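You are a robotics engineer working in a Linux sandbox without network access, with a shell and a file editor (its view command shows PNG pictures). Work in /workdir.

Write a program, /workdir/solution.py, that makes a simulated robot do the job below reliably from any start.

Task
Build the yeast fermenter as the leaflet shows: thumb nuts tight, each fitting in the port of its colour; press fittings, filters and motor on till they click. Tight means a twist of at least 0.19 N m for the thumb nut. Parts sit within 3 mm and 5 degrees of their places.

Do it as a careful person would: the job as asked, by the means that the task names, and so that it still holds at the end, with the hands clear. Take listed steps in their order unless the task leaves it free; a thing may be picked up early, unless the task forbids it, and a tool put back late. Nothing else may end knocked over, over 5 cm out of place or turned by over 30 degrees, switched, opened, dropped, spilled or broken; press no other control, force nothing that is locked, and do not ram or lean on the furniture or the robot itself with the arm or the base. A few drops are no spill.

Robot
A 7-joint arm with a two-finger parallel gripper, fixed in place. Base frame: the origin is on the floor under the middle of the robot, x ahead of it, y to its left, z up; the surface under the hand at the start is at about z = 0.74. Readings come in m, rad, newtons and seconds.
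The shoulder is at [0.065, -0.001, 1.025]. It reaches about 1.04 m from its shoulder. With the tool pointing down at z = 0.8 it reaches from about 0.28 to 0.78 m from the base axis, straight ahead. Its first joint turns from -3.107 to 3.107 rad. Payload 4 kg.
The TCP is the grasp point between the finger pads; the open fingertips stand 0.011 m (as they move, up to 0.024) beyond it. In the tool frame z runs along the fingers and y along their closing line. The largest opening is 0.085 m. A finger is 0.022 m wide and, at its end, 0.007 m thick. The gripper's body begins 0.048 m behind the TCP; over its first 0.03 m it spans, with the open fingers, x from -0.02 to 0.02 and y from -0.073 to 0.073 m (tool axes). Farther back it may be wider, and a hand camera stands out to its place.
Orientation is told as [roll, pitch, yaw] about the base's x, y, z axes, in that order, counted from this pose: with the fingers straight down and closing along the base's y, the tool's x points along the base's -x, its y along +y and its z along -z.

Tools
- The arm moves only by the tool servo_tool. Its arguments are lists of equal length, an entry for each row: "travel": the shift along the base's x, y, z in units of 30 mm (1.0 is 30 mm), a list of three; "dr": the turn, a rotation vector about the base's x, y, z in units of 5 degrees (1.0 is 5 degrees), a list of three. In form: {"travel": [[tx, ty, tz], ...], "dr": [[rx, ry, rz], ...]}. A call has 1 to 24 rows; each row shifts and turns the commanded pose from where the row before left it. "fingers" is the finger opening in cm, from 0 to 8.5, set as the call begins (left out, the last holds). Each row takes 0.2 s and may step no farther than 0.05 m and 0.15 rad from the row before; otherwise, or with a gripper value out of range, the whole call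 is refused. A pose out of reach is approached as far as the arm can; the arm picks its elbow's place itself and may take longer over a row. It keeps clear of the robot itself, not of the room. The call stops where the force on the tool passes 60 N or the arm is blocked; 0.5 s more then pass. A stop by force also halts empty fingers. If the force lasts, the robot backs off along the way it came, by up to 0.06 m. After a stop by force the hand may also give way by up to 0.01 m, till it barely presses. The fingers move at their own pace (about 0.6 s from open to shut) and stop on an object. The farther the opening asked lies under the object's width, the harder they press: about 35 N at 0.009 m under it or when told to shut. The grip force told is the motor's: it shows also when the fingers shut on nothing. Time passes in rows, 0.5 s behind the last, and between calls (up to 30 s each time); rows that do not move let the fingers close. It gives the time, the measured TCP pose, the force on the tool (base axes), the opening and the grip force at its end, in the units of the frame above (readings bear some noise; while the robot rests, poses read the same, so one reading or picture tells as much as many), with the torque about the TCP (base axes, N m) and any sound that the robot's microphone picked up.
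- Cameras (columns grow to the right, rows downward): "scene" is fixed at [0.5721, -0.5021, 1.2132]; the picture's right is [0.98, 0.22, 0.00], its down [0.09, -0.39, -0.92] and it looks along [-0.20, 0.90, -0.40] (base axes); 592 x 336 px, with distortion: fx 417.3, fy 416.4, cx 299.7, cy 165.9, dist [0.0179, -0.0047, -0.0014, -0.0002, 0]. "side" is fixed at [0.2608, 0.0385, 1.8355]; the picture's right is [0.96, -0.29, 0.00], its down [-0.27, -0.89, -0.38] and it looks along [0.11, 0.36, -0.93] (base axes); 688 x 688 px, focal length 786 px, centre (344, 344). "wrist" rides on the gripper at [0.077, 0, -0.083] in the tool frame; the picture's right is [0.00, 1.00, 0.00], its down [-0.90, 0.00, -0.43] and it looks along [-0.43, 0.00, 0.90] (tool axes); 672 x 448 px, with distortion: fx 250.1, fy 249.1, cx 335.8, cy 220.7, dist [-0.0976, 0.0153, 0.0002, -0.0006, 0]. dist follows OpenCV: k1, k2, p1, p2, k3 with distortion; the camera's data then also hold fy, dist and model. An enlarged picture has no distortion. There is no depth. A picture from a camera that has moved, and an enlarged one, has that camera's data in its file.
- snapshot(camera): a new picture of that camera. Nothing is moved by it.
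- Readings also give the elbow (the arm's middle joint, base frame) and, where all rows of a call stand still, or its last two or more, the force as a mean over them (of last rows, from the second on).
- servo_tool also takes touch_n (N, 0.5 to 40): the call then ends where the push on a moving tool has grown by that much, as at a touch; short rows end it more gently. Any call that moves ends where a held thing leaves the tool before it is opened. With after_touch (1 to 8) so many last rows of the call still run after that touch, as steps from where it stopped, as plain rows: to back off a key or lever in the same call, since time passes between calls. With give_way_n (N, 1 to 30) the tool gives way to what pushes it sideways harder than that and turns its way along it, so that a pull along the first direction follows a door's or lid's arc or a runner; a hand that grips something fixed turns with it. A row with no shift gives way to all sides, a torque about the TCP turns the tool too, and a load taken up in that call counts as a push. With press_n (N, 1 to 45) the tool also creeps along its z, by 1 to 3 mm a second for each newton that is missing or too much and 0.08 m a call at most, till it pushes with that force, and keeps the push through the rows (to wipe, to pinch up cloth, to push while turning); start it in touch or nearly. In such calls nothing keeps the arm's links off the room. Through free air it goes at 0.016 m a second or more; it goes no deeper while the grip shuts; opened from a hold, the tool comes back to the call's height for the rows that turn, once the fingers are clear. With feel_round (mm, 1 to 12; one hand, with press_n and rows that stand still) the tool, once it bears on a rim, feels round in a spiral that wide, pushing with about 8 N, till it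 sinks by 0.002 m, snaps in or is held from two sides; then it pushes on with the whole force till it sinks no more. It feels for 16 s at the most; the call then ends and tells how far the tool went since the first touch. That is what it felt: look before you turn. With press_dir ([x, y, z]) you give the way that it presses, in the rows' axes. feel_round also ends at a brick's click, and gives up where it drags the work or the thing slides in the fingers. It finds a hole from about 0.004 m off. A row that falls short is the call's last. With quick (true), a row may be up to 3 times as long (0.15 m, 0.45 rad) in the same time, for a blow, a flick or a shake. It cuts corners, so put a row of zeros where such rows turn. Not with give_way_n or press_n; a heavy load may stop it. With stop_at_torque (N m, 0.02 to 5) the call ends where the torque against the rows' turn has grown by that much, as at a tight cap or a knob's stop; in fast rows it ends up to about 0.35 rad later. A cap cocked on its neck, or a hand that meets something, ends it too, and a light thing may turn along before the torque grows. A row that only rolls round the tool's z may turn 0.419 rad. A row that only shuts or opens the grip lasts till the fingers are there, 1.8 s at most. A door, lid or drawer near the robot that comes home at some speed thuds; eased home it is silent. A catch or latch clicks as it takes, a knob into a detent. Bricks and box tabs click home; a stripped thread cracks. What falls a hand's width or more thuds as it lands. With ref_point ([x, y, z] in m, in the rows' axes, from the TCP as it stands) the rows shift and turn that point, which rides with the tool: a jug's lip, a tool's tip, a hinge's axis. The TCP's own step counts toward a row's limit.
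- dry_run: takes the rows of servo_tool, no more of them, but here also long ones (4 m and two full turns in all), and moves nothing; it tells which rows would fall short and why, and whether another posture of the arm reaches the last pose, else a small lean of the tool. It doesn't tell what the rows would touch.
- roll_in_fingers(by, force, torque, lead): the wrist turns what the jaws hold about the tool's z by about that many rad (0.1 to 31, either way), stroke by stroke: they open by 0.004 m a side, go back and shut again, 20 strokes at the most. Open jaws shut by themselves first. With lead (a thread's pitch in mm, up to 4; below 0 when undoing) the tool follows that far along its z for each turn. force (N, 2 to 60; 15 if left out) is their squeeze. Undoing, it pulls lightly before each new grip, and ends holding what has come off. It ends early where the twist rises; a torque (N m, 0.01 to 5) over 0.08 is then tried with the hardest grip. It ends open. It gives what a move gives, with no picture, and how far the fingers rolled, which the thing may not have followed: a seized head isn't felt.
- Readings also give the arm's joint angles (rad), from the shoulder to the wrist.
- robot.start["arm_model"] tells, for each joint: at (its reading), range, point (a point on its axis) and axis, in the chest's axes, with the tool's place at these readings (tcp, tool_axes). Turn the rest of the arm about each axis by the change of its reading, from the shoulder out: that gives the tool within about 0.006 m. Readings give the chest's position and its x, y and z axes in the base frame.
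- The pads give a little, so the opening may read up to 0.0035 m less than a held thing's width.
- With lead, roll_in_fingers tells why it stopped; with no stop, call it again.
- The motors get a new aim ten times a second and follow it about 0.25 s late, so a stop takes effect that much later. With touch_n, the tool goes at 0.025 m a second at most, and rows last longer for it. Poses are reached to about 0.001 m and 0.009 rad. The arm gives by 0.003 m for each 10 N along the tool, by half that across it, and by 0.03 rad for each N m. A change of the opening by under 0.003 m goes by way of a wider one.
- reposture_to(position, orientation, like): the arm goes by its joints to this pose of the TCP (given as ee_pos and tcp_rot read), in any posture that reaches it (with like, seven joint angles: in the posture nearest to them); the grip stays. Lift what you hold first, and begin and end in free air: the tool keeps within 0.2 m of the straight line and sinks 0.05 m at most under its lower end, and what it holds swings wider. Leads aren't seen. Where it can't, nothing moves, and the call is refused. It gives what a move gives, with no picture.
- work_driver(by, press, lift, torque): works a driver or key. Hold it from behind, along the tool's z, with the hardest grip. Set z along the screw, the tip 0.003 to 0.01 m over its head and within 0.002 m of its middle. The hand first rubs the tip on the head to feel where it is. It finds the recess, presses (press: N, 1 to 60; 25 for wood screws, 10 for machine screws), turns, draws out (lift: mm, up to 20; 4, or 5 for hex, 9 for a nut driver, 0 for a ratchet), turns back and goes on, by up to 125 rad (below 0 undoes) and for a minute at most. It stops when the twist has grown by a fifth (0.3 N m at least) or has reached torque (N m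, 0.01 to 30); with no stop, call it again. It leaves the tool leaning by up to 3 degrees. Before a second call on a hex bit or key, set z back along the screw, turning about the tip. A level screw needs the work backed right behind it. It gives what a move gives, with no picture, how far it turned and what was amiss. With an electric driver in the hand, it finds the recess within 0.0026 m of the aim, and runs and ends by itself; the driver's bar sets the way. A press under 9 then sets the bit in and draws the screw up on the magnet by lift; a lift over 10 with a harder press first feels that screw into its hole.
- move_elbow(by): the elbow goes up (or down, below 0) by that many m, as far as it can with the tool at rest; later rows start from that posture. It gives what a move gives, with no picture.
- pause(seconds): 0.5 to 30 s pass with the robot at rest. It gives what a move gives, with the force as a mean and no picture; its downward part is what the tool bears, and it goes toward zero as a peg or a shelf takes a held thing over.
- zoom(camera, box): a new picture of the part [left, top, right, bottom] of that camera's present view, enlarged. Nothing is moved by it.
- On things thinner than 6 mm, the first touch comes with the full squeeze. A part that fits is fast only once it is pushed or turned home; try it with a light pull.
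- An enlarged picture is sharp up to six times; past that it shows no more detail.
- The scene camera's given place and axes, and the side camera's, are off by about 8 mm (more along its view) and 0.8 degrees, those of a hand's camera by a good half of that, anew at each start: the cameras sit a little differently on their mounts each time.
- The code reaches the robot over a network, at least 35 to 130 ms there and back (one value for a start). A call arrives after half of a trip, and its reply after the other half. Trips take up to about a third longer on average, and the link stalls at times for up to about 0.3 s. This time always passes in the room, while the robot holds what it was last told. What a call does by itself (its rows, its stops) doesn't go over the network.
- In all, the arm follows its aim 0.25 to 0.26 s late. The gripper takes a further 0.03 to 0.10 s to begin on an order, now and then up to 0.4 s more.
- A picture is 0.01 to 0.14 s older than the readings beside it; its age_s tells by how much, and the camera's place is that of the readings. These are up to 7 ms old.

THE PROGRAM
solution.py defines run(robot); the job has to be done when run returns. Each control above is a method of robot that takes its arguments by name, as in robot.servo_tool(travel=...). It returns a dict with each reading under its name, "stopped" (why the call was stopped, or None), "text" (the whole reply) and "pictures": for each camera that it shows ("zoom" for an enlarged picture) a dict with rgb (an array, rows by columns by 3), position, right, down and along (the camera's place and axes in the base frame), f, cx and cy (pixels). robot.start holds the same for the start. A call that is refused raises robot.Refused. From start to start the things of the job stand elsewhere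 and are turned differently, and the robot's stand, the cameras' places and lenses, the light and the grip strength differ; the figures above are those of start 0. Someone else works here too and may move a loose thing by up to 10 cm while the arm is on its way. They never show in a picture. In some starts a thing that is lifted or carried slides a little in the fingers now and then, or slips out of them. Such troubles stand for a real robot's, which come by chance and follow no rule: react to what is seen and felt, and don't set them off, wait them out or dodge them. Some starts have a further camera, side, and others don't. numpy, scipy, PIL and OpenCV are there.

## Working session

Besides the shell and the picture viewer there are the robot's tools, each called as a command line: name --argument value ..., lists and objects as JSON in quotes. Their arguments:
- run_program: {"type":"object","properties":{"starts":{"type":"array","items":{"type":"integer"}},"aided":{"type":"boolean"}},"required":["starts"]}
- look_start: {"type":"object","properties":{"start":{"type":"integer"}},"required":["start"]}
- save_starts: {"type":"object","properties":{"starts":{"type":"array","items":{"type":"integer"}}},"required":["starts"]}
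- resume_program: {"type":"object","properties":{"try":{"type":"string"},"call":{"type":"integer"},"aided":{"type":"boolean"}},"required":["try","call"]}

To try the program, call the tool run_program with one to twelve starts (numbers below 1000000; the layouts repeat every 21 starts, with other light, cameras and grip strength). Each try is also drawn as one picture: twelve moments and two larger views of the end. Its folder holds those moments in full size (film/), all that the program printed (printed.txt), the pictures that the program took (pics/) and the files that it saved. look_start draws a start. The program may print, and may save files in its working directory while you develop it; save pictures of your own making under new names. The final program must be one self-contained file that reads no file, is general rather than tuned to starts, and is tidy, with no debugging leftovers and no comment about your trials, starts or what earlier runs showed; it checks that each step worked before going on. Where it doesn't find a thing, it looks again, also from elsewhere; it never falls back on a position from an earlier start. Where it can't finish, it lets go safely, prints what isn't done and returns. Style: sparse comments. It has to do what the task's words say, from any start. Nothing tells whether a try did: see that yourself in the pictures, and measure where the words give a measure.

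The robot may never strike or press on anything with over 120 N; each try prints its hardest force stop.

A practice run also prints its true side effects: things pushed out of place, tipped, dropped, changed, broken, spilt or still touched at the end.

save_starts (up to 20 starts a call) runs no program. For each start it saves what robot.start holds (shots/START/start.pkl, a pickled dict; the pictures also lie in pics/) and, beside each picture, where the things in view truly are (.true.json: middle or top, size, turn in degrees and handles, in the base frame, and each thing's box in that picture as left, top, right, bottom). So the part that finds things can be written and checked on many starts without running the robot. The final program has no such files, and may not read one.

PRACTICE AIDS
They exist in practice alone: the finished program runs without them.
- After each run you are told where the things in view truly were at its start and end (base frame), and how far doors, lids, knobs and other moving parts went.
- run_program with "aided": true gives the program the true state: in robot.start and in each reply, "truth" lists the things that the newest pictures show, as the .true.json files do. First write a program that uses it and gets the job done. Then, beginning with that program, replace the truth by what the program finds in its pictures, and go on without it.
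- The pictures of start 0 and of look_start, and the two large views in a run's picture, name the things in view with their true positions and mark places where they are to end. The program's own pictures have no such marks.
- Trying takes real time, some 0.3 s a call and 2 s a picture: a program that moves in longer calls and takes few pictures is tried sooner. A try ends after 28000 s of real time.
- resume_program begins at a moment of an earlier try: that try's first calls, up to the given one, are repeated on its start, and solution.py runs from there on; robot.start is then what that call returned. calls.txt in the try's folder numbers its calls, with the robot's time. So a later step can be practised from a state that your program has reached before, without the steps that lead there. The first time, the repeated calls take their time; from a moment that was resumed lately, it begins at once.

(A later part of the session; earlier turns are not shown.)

View /workdir/dev/o2.png

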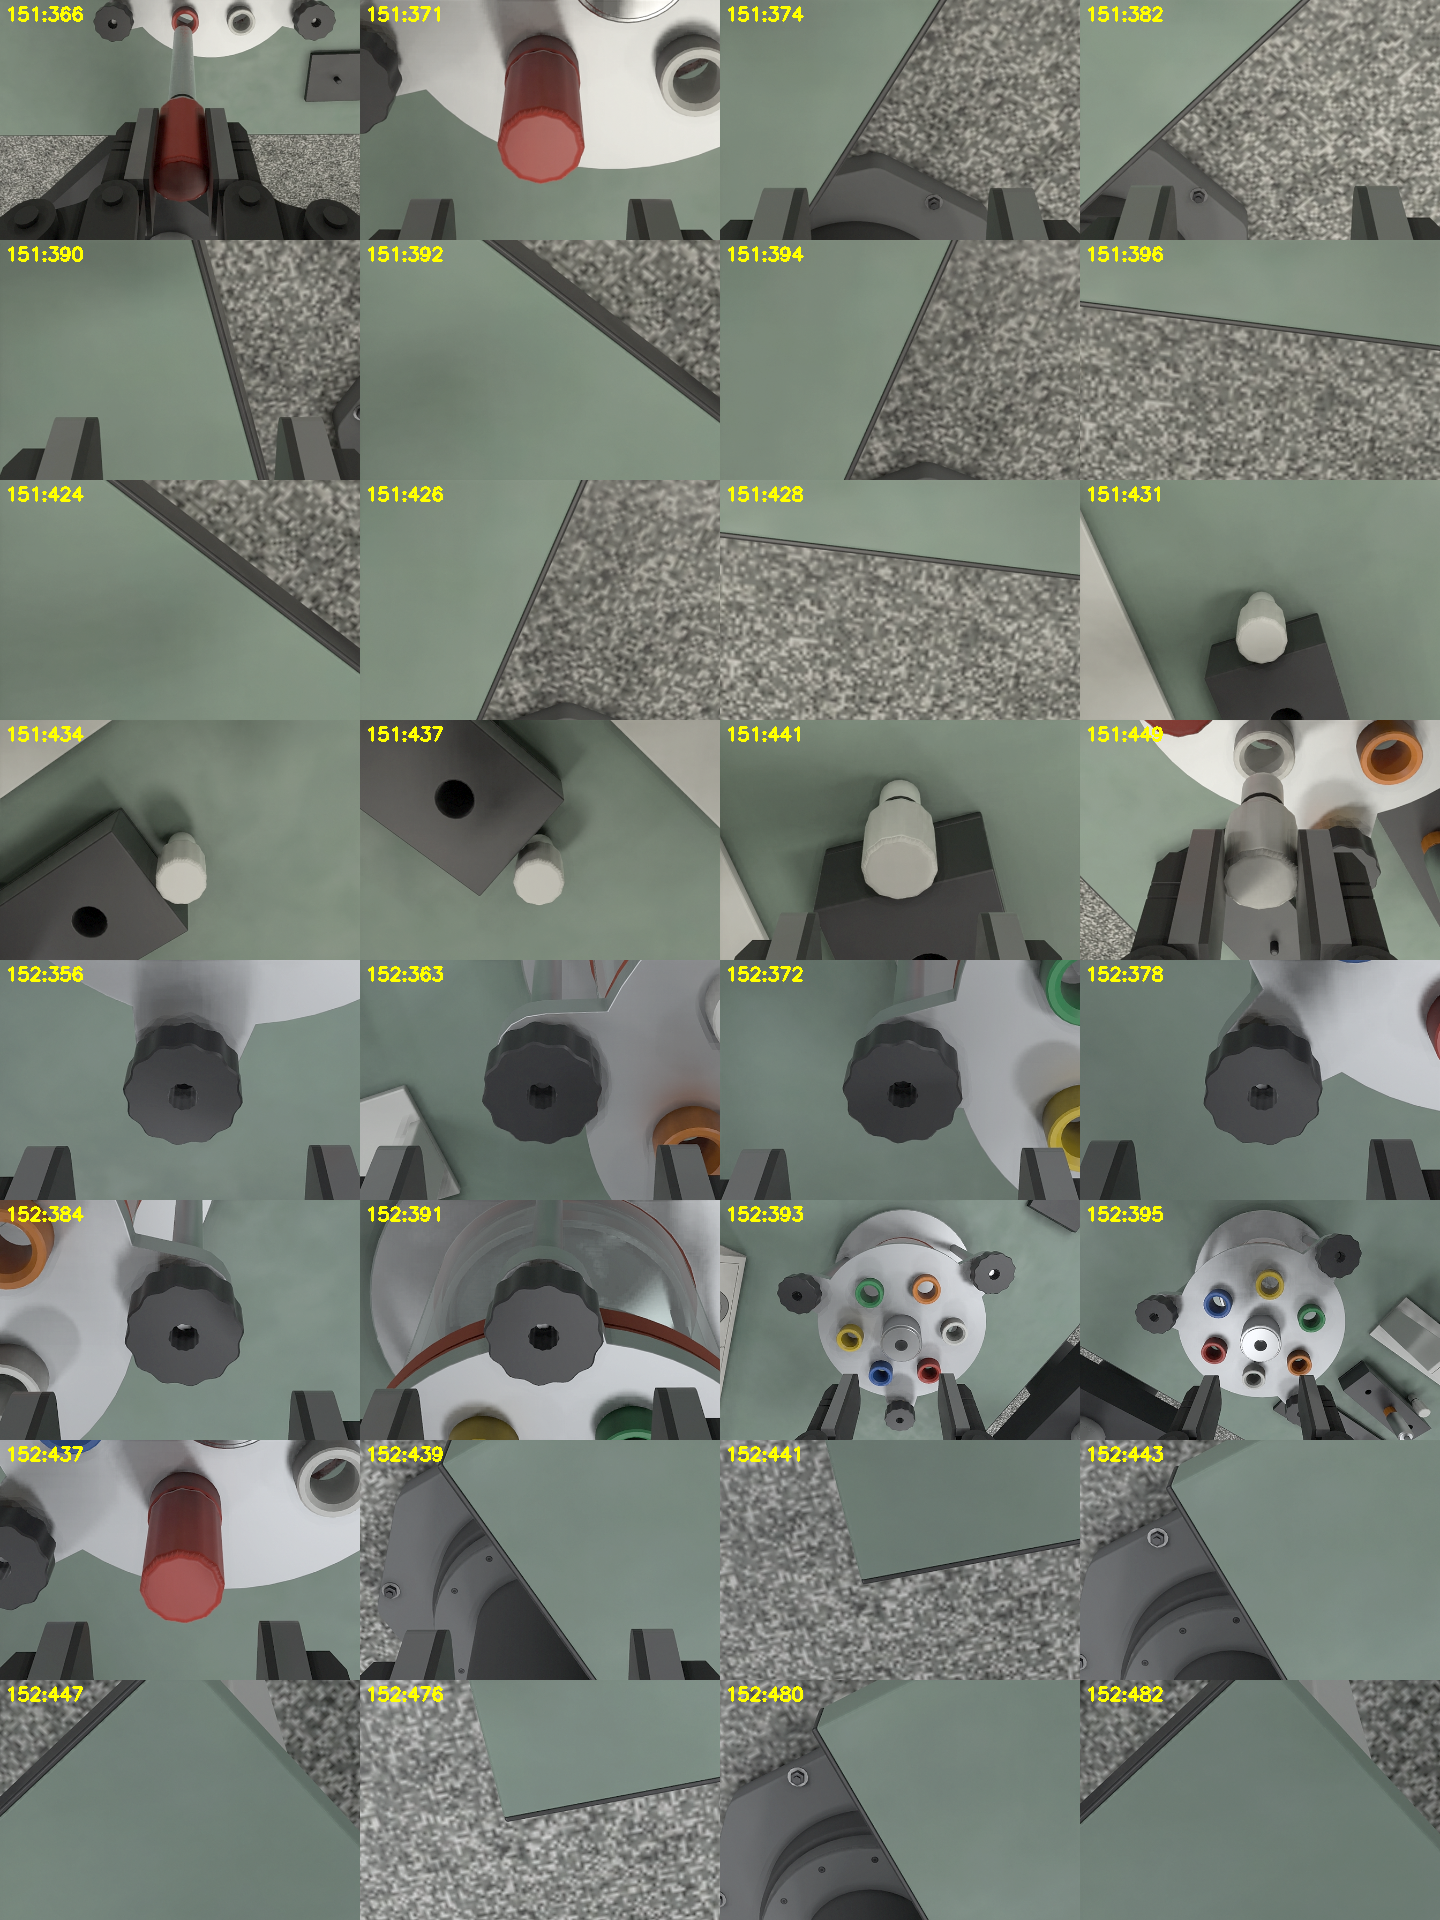

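```bash
cd /workdir && cat src/c_vision.py
```

```text
# ---------------------------------------------------------------- pictures

CAMERA = Pose([76.8, 0.0, -83.06], spin([0.0, np.radians(-25.5), 0.0]) @ turn(np.pi / 2))


def fingertips(opening):
    """How far the fingertips stand beyond the TCP."""
    return np.sqrt(57.15 ** 2 - (opening / 2 - 5.5) ** 2) - 33.0


def in_hand_body(points, opening):
    x, y, back = abs(points[..., 0]), abs(points[..., 1]) - opening / 2, fingertips(opening) - points[..., 2]
    pads = (x < 12) & (y > -0.4) & (y < 15) & (back > -1)
    links = (x < 21) & (y > -1.5 - 0.6 * np.maximum(back - 40, 0) * (opening > 20)) & (back > 36)
    links &= (y < 24 + 1.3 * (back - 36)) & (y + opening / 2 < 78)
    return pads | links | ((x < 22) & (y + opening / 2 < 45) & (points[..., 2] < -46))


class Lens:
    def __init__(self, picture):
        self.focal = np.float32([picture["f"], picture.get("fy", picture["f"])])
        self.centre = np.float32([picture["cx"] - 0.5, picture["cy"] - 0.5])
        self.dist = picture.get("dist")
        self.size = np.array(picture["rgb"].shape[1::-1])

    def project(self, points):
        depth = np.maximum(points[..., 2], 1e-3)
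        x, y = points[..., 0] / depth, points[..., 1] / depth
        if self.dist is not None:
            k1, k2, p1, p2, k3 = self.dist
            x, y = np.clip(x, -50, 50), np.clip(y, -50, 50)
            r2 = x * x + y * y
            k = 1 + r2 * (k1 + r2 * (k2 + r2 * k3))
            x, y = x * k + 2 * p1 * x * y + p2 * (r2 + 2 * x * x), y * k + p1 * (r2 + 2 * y * y) + 2 * p2 * x * y
        return np.stack([x * self.focal[0] + self.centre[0], y * self.focal[1] + self.centre[1]], -1)

    def shows(self, pixels, border=3):
        return ((pixels > border) & (pixels < self.size - 1 - border)).all(-1)


def camera_axes(picture):
    u, _, vt = np.linalg.svd(np.column_stack([picture["right"], picture["down"], picture["along"]]))
    return u @ vt


def sample(image, pixels, how=cv2.INTER_LINEAR):
    pixels = np.clip(pixels, -9, 9999).astype(np.float32)
    return cv2.remap(image, pixels, None, how, borderMode=cv2.BORDER_CONSTANT)


def edge_directions(image, floor):
    """Doubled-angle direction of the colour gradient, of length near 1 on any clear edge."""
    gx, gy = (cv2.Sobel(image, cv2.CV_32F, *order, scale=1 / 8) for order in ((1, 0), (0, 1)))
    xx, yy, xy = (cv2.transform(a * b, np.ones((1, 3), np.float32)) for a, b in ((gx, gx), (gy, gy), (gx, gy)))
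    strength = xx + yy + floor ** 2
    return cv2.merge([(xx - yy) / strength, 2 * xy / strength])


@lru_cache(maxsize=6)
def smoothed(view):
    return cv2.GaussianBlur(view.rgb.astype(np.float32), (0, 0), 0.7)


@lru_cache(maxsize=3)
def edge_field(view, blur):
    return cv2.GaussianBlur(edge_directions(smoothed(view), 2.0) * view.unexplained[..., None], (0, 0), max(blur, 0.5))


class View:
    """A wrist picture, with the hand's pose and the camera's place on the hand."""

    def __init__(self, picture, hand, mount, opening):
        self.rgb, self.lens, self.hand, self.opening = picture["rgb"], Lens(picture), hand, opening
        self.unexplained = np.ones(self.rgb.shape[:2], np.uint8)
        self.mount(mount)

    def mount(self, mount):
        self.camera = self.hand @ mount
        self.to_camera = self.camera.inv()

    def project(self, points):
        return self.lens.project(self.to_camera(points))

    def scale(self, point):
        return self.lens.focal[0] / max(self.to_camera(point)[2], 20.0)

    def shows(self, points, hiding=()):
        """Which of the points lie in the picture, and behind neither the hand nor a hiding (solid, pose)."""
        shown = self.lens.shows(self.project(points))
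        for other, place in hiding:
            ends, eye = place.inv()(points[shown])[:, None], place.inv()(self.camera.p)
            shown[shown] = ~other.holds(ends + (eye - ends) * np.linspace(0.07, 0.9, 56)[:, None] ** 2).any(1)
        out = points[shown] - self.camera.p
        depths = np.minimum(np.linspace(30, 170, 36), np.linalg.norm(out, axis=1, keepdims=True) - 0.6)
        rays = self.camera.p + unit(out)[:, None] * depths[..., None]
        shown[shown] = ~in_hand_body(self.hand.inv()(rays), self.opening).any(1)
        return shown

    def outline(self, model, pose, hiding=()):
        """The model's edges that this view should show, in the model's axes."""
        points, tangents = model.edges(pose.inv()(self.camera.p))
        seen = self.shows(pose(points), hiding) & (sample(self.unexplained, self.project(pose(points))[None])[0] > 0)
        return points[seen], tangents[seen]

    def explain(self, things):
        """Lets the edges of these known (model, pose) count for nothing when something else is fitted."""
        for model, pose in things:
            points, tangents = self.outline(model, pose, [thing for thing in things if thing[1] is not pose])
            strokes = self.project(pose(np.stack([points - 2 * tangents, points + 2 * tangents], 1)))
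            cv2.polylines(self.unexplained, list(np.int32(strokes.round())), False, 0, int(3 + 1.2 * self.scale(pose.p)))

    def normals(self, points, tangents):
        pixels = self.project(points)
        along = unit(self.project(points + 0.05 * tangents) - pixels)
        return pixels, np.stack([-along[..., 1], along[..., 0]], -1)

    def agreement(self, points, tangents, places, blur):
        """For each row of places, how well edges run there as they do at the points."""
        n = self.normals(points, tangents)[1]
        seen = sample(edge_field(self, round(blur, 1)), self.lens.project(places))
        return seen[..., 0] @ (n[:, 0] ** 2 - n[:, 1] ** 2) + seen[..., 1] @ (2 * n[:, 0] * n[:, 1])

    def snap(self, points, tangents, reach):
        """The nearest strong edge across each point: pixels, normals and weights."""
        pixels, n = self.normals(points, tangents)
        along = np.stack([n[:, 1], -n[:, 0]], 1)
        steps = np.arange(-np.ceil(1.5 * reach) - 1, np.ceil(1.5 * reach) + 1.1, 0.5)
        across = pixels[:, None] + n[:, None] * steps[:, None]
        colours = sum(sample(smoothed(self), across + along[:, None] * k, cv2.INTER_CUBIC) for k in (-1.5, 0, 1.5)) / 3
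        slope, steps = np.linalg.norm(colours[:, 2:] - colours[:, :-2], axis=2), steps[1:-1]
        peak = np.zeros(slope.shape, bool)
        peak[:, 1:-1] = (slope[:, 1:-1] >= slope[:, 2:]) & (slope[:, 1:-1] > slope[:, :-2])
        peak &= self.lens.shows(across[:, 1:-1], 2)
        best = (peak * np.sqrt(slope) * np.exp(-0.5 * (steps / reach) ** 2)).argmax(1).clip(1, len(steps) - 2)
        rows = np.arange(len(best))
        before, top, after = (slope[rows, best + k] for k in (-1, 0, 1))
        offset = steps[best] + 0.25 * (before - after) / np.minimum(before - 2 * top + after, -1e-6)
        found = peak[rows, best]
        return pixels + n * np.where(found, offset, 0)[:, None], n, found * np.clip((top - 1.0) / 3, 0, 1)


def best_views(views, points, count):
    worth = {view: view.shows(points).mean() ** 2 * view.scale(points.mean(0)) for view in views}
    return [view for view in sorted(worth, key=worth.get)[-count:] if worth[view]]


def settle(residuals, x, weights, tolerance):
    """Robust least squares; x is in units of its prior spread."""
    for _ in range(3):
        r = residuals(x)
        J = np.stack([(residuals(x + 1e-3 * e) - r) / 1e-3 for e in np.eye(len(x))], 1)
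        w = weights / (1 + (r / tolerance) ** 2) ** 2
        x = x - np.linalg.solve(J.T @ (J * w[:, None]) + np.eye(len(x)), J.T @ (w * r) + x)
    return x


class Freedom:
    """How far a pose may be off: shifts and turns in the given axes, about a pivot."""

    def __init__(self, pose, spread, axes=np.eye(3), pivot=None):
        self.pose, self.spread, self.axes = pose, np.array(spread, float), axes
        self.pivot = pose.p if pivot is None else pivot

    def at(self, change):
        return self.pose.turned(self.axes @ change[3:], self.pivot).shifted(self.axes @ change[:3])

    def scores(self, views, model, changes, blur, hiding=()):
        R = spin(changes[:, 3:] @ self.axes.T)
        origins = R @ (self.pose.p - self.pivot) + self.pivot + changes[:, :3] @ self.axes.T
        score = np.zeros(len(changes))
        for view in views:
            points, tangents = view.outline(model, self.pose, hiding)
            if len(points):
                stride = 1 + len(points) // 200
                points, tangents = points[::stride], tangents[::stride]
                turns = (view.to_camera.R @ R @ self.pose.R).astype(np.float32)
                for rows in np.array_split(np.arange(len(R)), 1 + len(R) // 2000):
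                    places = (turns[rows].reshape(-1, 3) @ points.T.astype(np.float32)).reshape(len(rows), 3, -1)
                    places += view.to_camera(origins[rows])[..., None]
                    score[rows] += stride * view.agreement(
                        self.pose(points), tangents @ self.pose.R.T, np.swapaxes(places, 1, 2),
                        blur * view.scale(self.pose(points.mean(0))))
        return score


def grid(*ranges):
    """All combinations of changes, from a (reach, step) or None for each of the six freedoms."""
    axes = [np.zeros(1) if r is None else np.arange(-int(r[0] / r[1]), int(r[0] / r[1]) + 1) * r[1] for r in ranges]
    return np.stack(np.meshgrid(*axes, indexing="ij"), -1).reshape(-1, 6)


def refine(views, model, freedom, change, hiding=(), reaches=(1.2, 0.7, 0.4, 0.3)):
    """Pulls the model onto the edges; gives its pose and the share of its edges that are there."""
    x = change / np.maximum(freedom.spread, 1e-9)
    shown = [(view, *view.outline(model, freedom.at(change), hiding)) for view in views]
    shown = [(view, points, tangents) for view, points, tangents in shown if len(points) > 15]
    if not shown:
        return freedom.pose, 0.0
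    scales = [view.scale(freedom.at(change)(points.mean(0))) for view, points, _ in shown]
    for reach in reaches:
        pose = freedom.at(x * freedom.spread)
        snapped = [view.snap(pose(points), tangents @ pose.R.T, max(reach * scale, 1.2))
                   for (view, points, tangents), scale in zip(shown, scales)]

        def residuals(x):
            moved = freedom.at(x * freedom.spread)
            return np.concatenate([((view.project(moved(points)) - pixels) * n).sum(1) / max(0.3 * scale, 1.0)
                                   for (view, points, _), (pixels, n, _), scale in zip(shown, snapped, scales)])

        weights = np.concatenate([w for _, _, w in snapped])
        x = settle(residuals, x, weights, max(reach / 0.3, 1.0))
    return freedom.at(x * freedom.spread), float(np.mean(weights * (abs(residuals(x)) < 0.9)))


def fit(views, model, freedom, changes=None, blur=0.6, hiding=(), tries=3):
    """Refines the best few of the changes."""
    starts = [np.zeros(6)]
    if changes is not None:
        score, lever = freedom.scores(views, model, changes, blur, hiding), 0.4 * model.height + model.radius
        starts = []
        while len(starts) < tries and score.max() > -np.inf:
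            starts.append(changes[score.argmax()])
            score[(abs(changes - starts[-1]) * np.repeat([1, lever], 3)).max(1) < 3.5 * blur] = -np.inf
    return max((refine(views, model, freedom, start, hiding) for start in starts), key=lambda found: found[1])


def calibrate(views, model, pose, mount):
    """The camera's place on the hand, from several views of one still thing."""
    spread = np.array([6, 6, 9, 0.01, 0.01, 0.01, 5, 5, 0.5, 0, 0, 0.05])
    freedom = Freedom(pose, spread[6:])

    def apply(x):
        change = x * spread
        moved = mount @ Pose(change[:3], spin(change[3:6]))
        for view in views:
            view.mount(moved)
        return moved, freedom.at(change[6:])

    # Each view is matched by itself first, since the camera's error displaces the thing differently in each.
    x, snapped, shown = np.zeros(12), [], []
    for view in views:
        alone = Freedom(pose, [9, 9, 9, 0.02, 0.02, 0.05])
        seen, _ = fit([view], model, alone, grid((15, 1.5), (15, 1.5), (6, 6), None, None, (0.04, 0.04)), 1.1)
        shown.append(view.outline(model, seen))
        snapped.append(view.snap(seen(shown[-1][0]), shown[-1][1] @ seen.R.T, 1.5))

    def residuals(x):
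        seen = apply(x)[1]
        return np.concatenate([((view.project(seen(points)) - pixels) * n).sum(1)
                               for view, (points, _), (pixels, n, _) in zip(views, shown, snapped)])

    for tolerance in (50, 6, 2, 1, 1):
        weights = np.concatenate([w for _, _, w in snapped])
        x = settle(residuals, x, weights, tolerance)
        moved, seen = apply(x)
        if tolerance <= 2:
            snapped = [view.snap(seen(points), tangents @ seen.R.T, 1.3) for view, (points, tangents) in zip(views, shown)]
    still = Freedom(seen, np.zeros(6))
    return moved, seen, min(refine([view], model, still, np.zeros(6), reaches=(0.3,))[1] for view in views)
```

```bash
cd /workdir && cat src/e_search.py
```

```text
# ---------------------------------------------------------------- finding things

HUES = dict(red=(3, 11), orange=(24, 10), yellow=(47, 12), green=(132, 26), blue=(218, 22))
BENCH_COLOUR = np.float32([86, 104, 88])


def ramp(value, low, high):
    return np.clip((value - low) / (high - low), 0, 1)


def greenness(rgb):
    return 1 - (rgb[..., 0] + rgb[..., 2]) / (2 * rgb[..., 1] + 1)


def white_balance(views):
    """Gains that bring the bench to its usual colour."""
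    pixels = np.concatenate([view.rgb[::8, ::8].reshape(-1, 3) for view in views]).astype(np.float32)
    bench = pixels[(greenness(pixels) > 0.08) & (pixels[:, 1] > 45)]
    return BENCH_COLOUR / np.median(bench, 0) if len(bench) > 100 else np.ones(3, np.float32)


def likeness(rgb, colour):
    """From 0 to 1, how well balanced pixels match a named colour."""
    hue, saturation, value = cv2.split(cv2.cvtColor(rgb, cv2.COLOR_RGB2HSV))
    if colour == "black":
        return ramp(value, 90, 70) * ramp(value * saturation, 26, 16)
    if colour == "bench":
        return ramp(greenness(rgb), 0.09, 0.13) * ramp(greenness(rgb), 0.34, 0.28) * ramp(value, 45, 60)
    if colour in ("white", "steel"):
        bright = ramp(value, 65, 95) if colour == "white" else ramp(value, 40, 60)
        return bright * ramp(saturation, 0.28, 0.2) * ramp(greenness(rgb), 0.09, 0.06)
    middle, spread = HUES[colour]
    off = 180 - abs(abs(hue - middle) - 180)
    return ramp(off, spread + 4, spread - 2) * ramp(saturation, 0.27, 0.38) * ramp(value, 30, 45)


def colour_matches(views, points, colour, gains, hiding=()):
    """The mean likeness at each point, over the views that show it, and which points any view shows."""
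    shown = np.array([view.shows(points, hiding) for view in views])
    matches = [likeness(sample(smoothed(view), view.project(points)[None]) * gains, colour)[0] for view in views]
    return (shown * matches).sum(0) / np.maximum(shown.sum(0), 1), shown.any(0)


def matched(image, kernel):
    return fftconvolve(image, kernel, "same")


class Look(NamedTuple):
    """What marks a standing thing from above: rims (radius, height), and a face (colour, inner, outer, height)."""
    rims: tuple
    face: tuple = ()


class Map:
    """Pictures laid flat on level planes over a square of the bench; nothing is sought within the shunned obstacles."""
    CELL, BLOCK = 1.25, 8

    def __init__(self, views, middle, reach, gains, shunned=()):
        self.views, self.gains, self.shunned = views, gains, shunned
        blocks = int(np.ceil(reach / self.CELL / self.BLOCK))
        steps = (np.arange(2 * blocks) - blocks + 0.5) * self.BLOCK * self.CELL
        self.points = np.stack(np.broadcast_arrays(middle[0] + steps, middle[1] + steps[:, None], 0.0), -1)
        self.corner = self.points[0, 0] - np.array([1, 1, 0]) * (self.BLOCK - 1) / 2 * self.CELL
        self.size = 2 * blocks * self.BLOCK

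    def layer(self, z, feature, depth):
        """The mean of a feature of the pictures, as they show the plane at this height."""
        total, count = np.zeros((depth, self.size, self.size), np.float32), np.full((self.size, self.size), 0.25, np.float32)
        points = self.points + z * UP
        for view in self.views:
            shown = view.shows(points).astype(np.uint8)
            x, y, w, h = cv2.boundingRect(shown)
            if min(w, h) < 2:
                continue
            pixels = cv2.resize(view.project(points[y:y + h, x:x + w]).astype(np.float32), (w * self.BLOCK, h * self.BLOCK))
            weight = cv2.resize(np.pad(np.float32(shown[y:y + h, x:x + w]), 1), None, fx=self.BLOCK, fy=self.BLOCK)
            weight = ramp(weight[self.BLOCK:-self.BLOCK, self.BLOCK:-self.BLOCK], 0.7, 1.0)
            flat = cv2.GaussianBlur(cv2.transform(np.float32(sample(view.rgb, pixels)), np.diag(self.gains)), (0, 0), 0.8)
            area = np.s_[..., y * self.BLOCK:(y + h) * self.BLOCK, x * self.BLOCK:(x + w) * self.BLOCK]
            total[area] += weight * np.array(cv2.split(feature(flat)))
            count[area] += weight
        return total / count

    def colour(self, z, colour):
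        return self.layer(z, lambda flat: likeness(flat, colour), 1)[0]

    def point(self, cell, z):
        return self.corner + [cell[0] * self.CELL, cell[1] * self.CELL, z]

    def around(self, radius):
        steps = np.arange(-int(radius / self.CELL), int(radius / self.CELL) + 1, dtype=np.float32) * self.CELL
        return np.hypot(steps, steps[:, None]), np.arctan2(steps[:, None], steps)

    @lru_cache(maxsize=2)
    def scores(self, look, z, blur):
        score = 0.0
        for height in {height for _, height in look.rims}:
            directions = self.layer(z + height, lambda flat: edge_directions(flat, 2.0), 2)
            radii = [radius for radius, level in look.rims if level == height]
            out, angle = self.around(max(radii) + 3 * blur)
            bands = [np.exp(-0.5 * ((out - radius) / blur) ** 2) for radius in radii]
            band = sum(band / band.sum() for band in bands) / len(look.rims)
            score += matched(directions[0], band * np.cos(2 * angle)) + matched(directions[1], band * np.sin(2 * angle))
        if look.face:
            colour, inner, outer, height = look.face
            out = self.around(outer)[0]
            face = np.float32((out >= inner) & (out <= outer))
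            score *= matched(self.colour(z + height, colour), face / face.sum())
        return score

    @cached_property
    def bare(self):
        return np.uint8(cv2.blur(self.colour(BENCH, "bench"), (5, 5)) > 0.6)

    @cached_property
    def bench(self):
        cells = cv2.findNonZero(cv2.morphologyEx(self.bare, cv2.MORPH_OPEN, np.ones((15, 15), np.uint8)))
        top = np.ones_like(self.bare) if cells is None else cv2.fillConvexPoly(0 * self.bare, cv2.convexHull(cells), 1)
        free = (beside(self.points.reshape(-1, 3), self.shunned)[0] > 0).all(1).reshape(self.points.shape[:2])
        return top * cv2.resize(np.uint8(free), top.shape)

    def peaks(self, score, least, apart, count, z=BENCH):
        score, found = np.float32(score * self.bench), []
        while len(found) < count and score.max() > least:
            cell = cv2.minMaxLoc(score)[3]
            found.append(self.point(cell, z))
            cv2.circle(score, cell, int(apart / self.CELL), -1, -1)
        return found

    def candidates(self, look, z, taken, blur):
        """The likeliest places for a thing standing at this height, away from the taken (point, radius) spots."""
        score = self.scores(look, z, blur) * self.bench
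        for point, radius in taken:
            cv2.circle(score, np.round((point - self.corner)[:2] / self.CELL).astype(int), int(radius / self.CELL), -1, -1)
        return self.peaks(score, max(0.06, 0.45 * score.max()), max(8, look.rims[0][0] / 2), 6, z)

    def changes(self, earlier):
        """Where something lies that an earlier map of the same square does not show."""
        now, then = (cv2.merge(list(chart.layer(BENCH + 8, lambda flat: flat, 3))) for chart in (self, earlier))
        near = np.ones((3, 3), np.uint8)
        change = (np.maximum(now - cv2.dilate(then, near), cv2.erode(then, near) - now) / (now + then + 20)).max(-1)
        return ramp(change, 0.04, 0.1) * (1 - likeness(now, "bench")) * (np.minimum(now, then).max(-1) > 5) * self.bench

    def newcomers(self, earlier, model):
        """The places where a change could be this model."""
        disc = np.exp(-(self.around(0.7 * model.size)[0] / (0.5 * model.size)) ** 4)
        area = matched(self.changes(earlier), disc) * self.CELL ** 2
        return self.peaks(area, 4 * model.size, 0.35 * model.size + 12, 40)

    @cached_property
    def room(self):
        return cv2.distanceTransform(self.bare, cv2.DIST_L2, 5) * self.CELL

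    def room_round(self, points):
        return sample(self.room, (points - self.corner)[None, :, :2] / self.CELL).min()

    def clearings(self, radius):
        """Places well within reach where the bench is bare that far round."""
        out = np.linalg.norm((self.points - SHOULDER)[..., :2], axis=-1)
        return self.peaks(self.room * (abs(cv2.resize(out, self.room.shape) - 480) < 160), radius, 50, 18)

    def card(self, base):
        """Obstacles for the leaflet, a pale sheet that leans back behind the base, with bare bench before and beside it."""
        pale = cv2.blur(self.colour(BENCH, "white") - self.colour(BENCH, "bench"), (7, 7))
        inside = [*product(np.linspace(-204, 204, 11), (6, 20, 40, 70), [0])]
        outside = [*product(np.linspace(-204, 204, 14), [-6], [0]), *product((-216, 216), (6, 14, 22, 30), [0])]
        weights = np.repeat([1, -1], [len(inside), len(outside)])
        places, found = base(grid((400, 5), (110, 3), None, None, None, None)[:, :3] + [0, 240, 0]), []
        for R in (base.R @ turn(yaw) for yaw in np.arange(-0.4, 0.4, 0.02)):
            points = places[:, None] + np.array(inside + outside) @ R.T
            score = sample(pale, (points - self.corner)[..., :2] / self.CELL) @ weights
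            found.append((score.max(), Pose(places[score.argmax()], R)))
        front = max(found, key=lambda entry: entry[0])[1]
        strips = [(back, 2.1 * (back + 10), 0) for back in range(8, 130, 18)] + [(300, 290, 166)]
        return [prism(front([-210, y, 0]), front([210, y, 0]), BENCH + height, 10, half_width)
                for y, height, half_width in strips]
```

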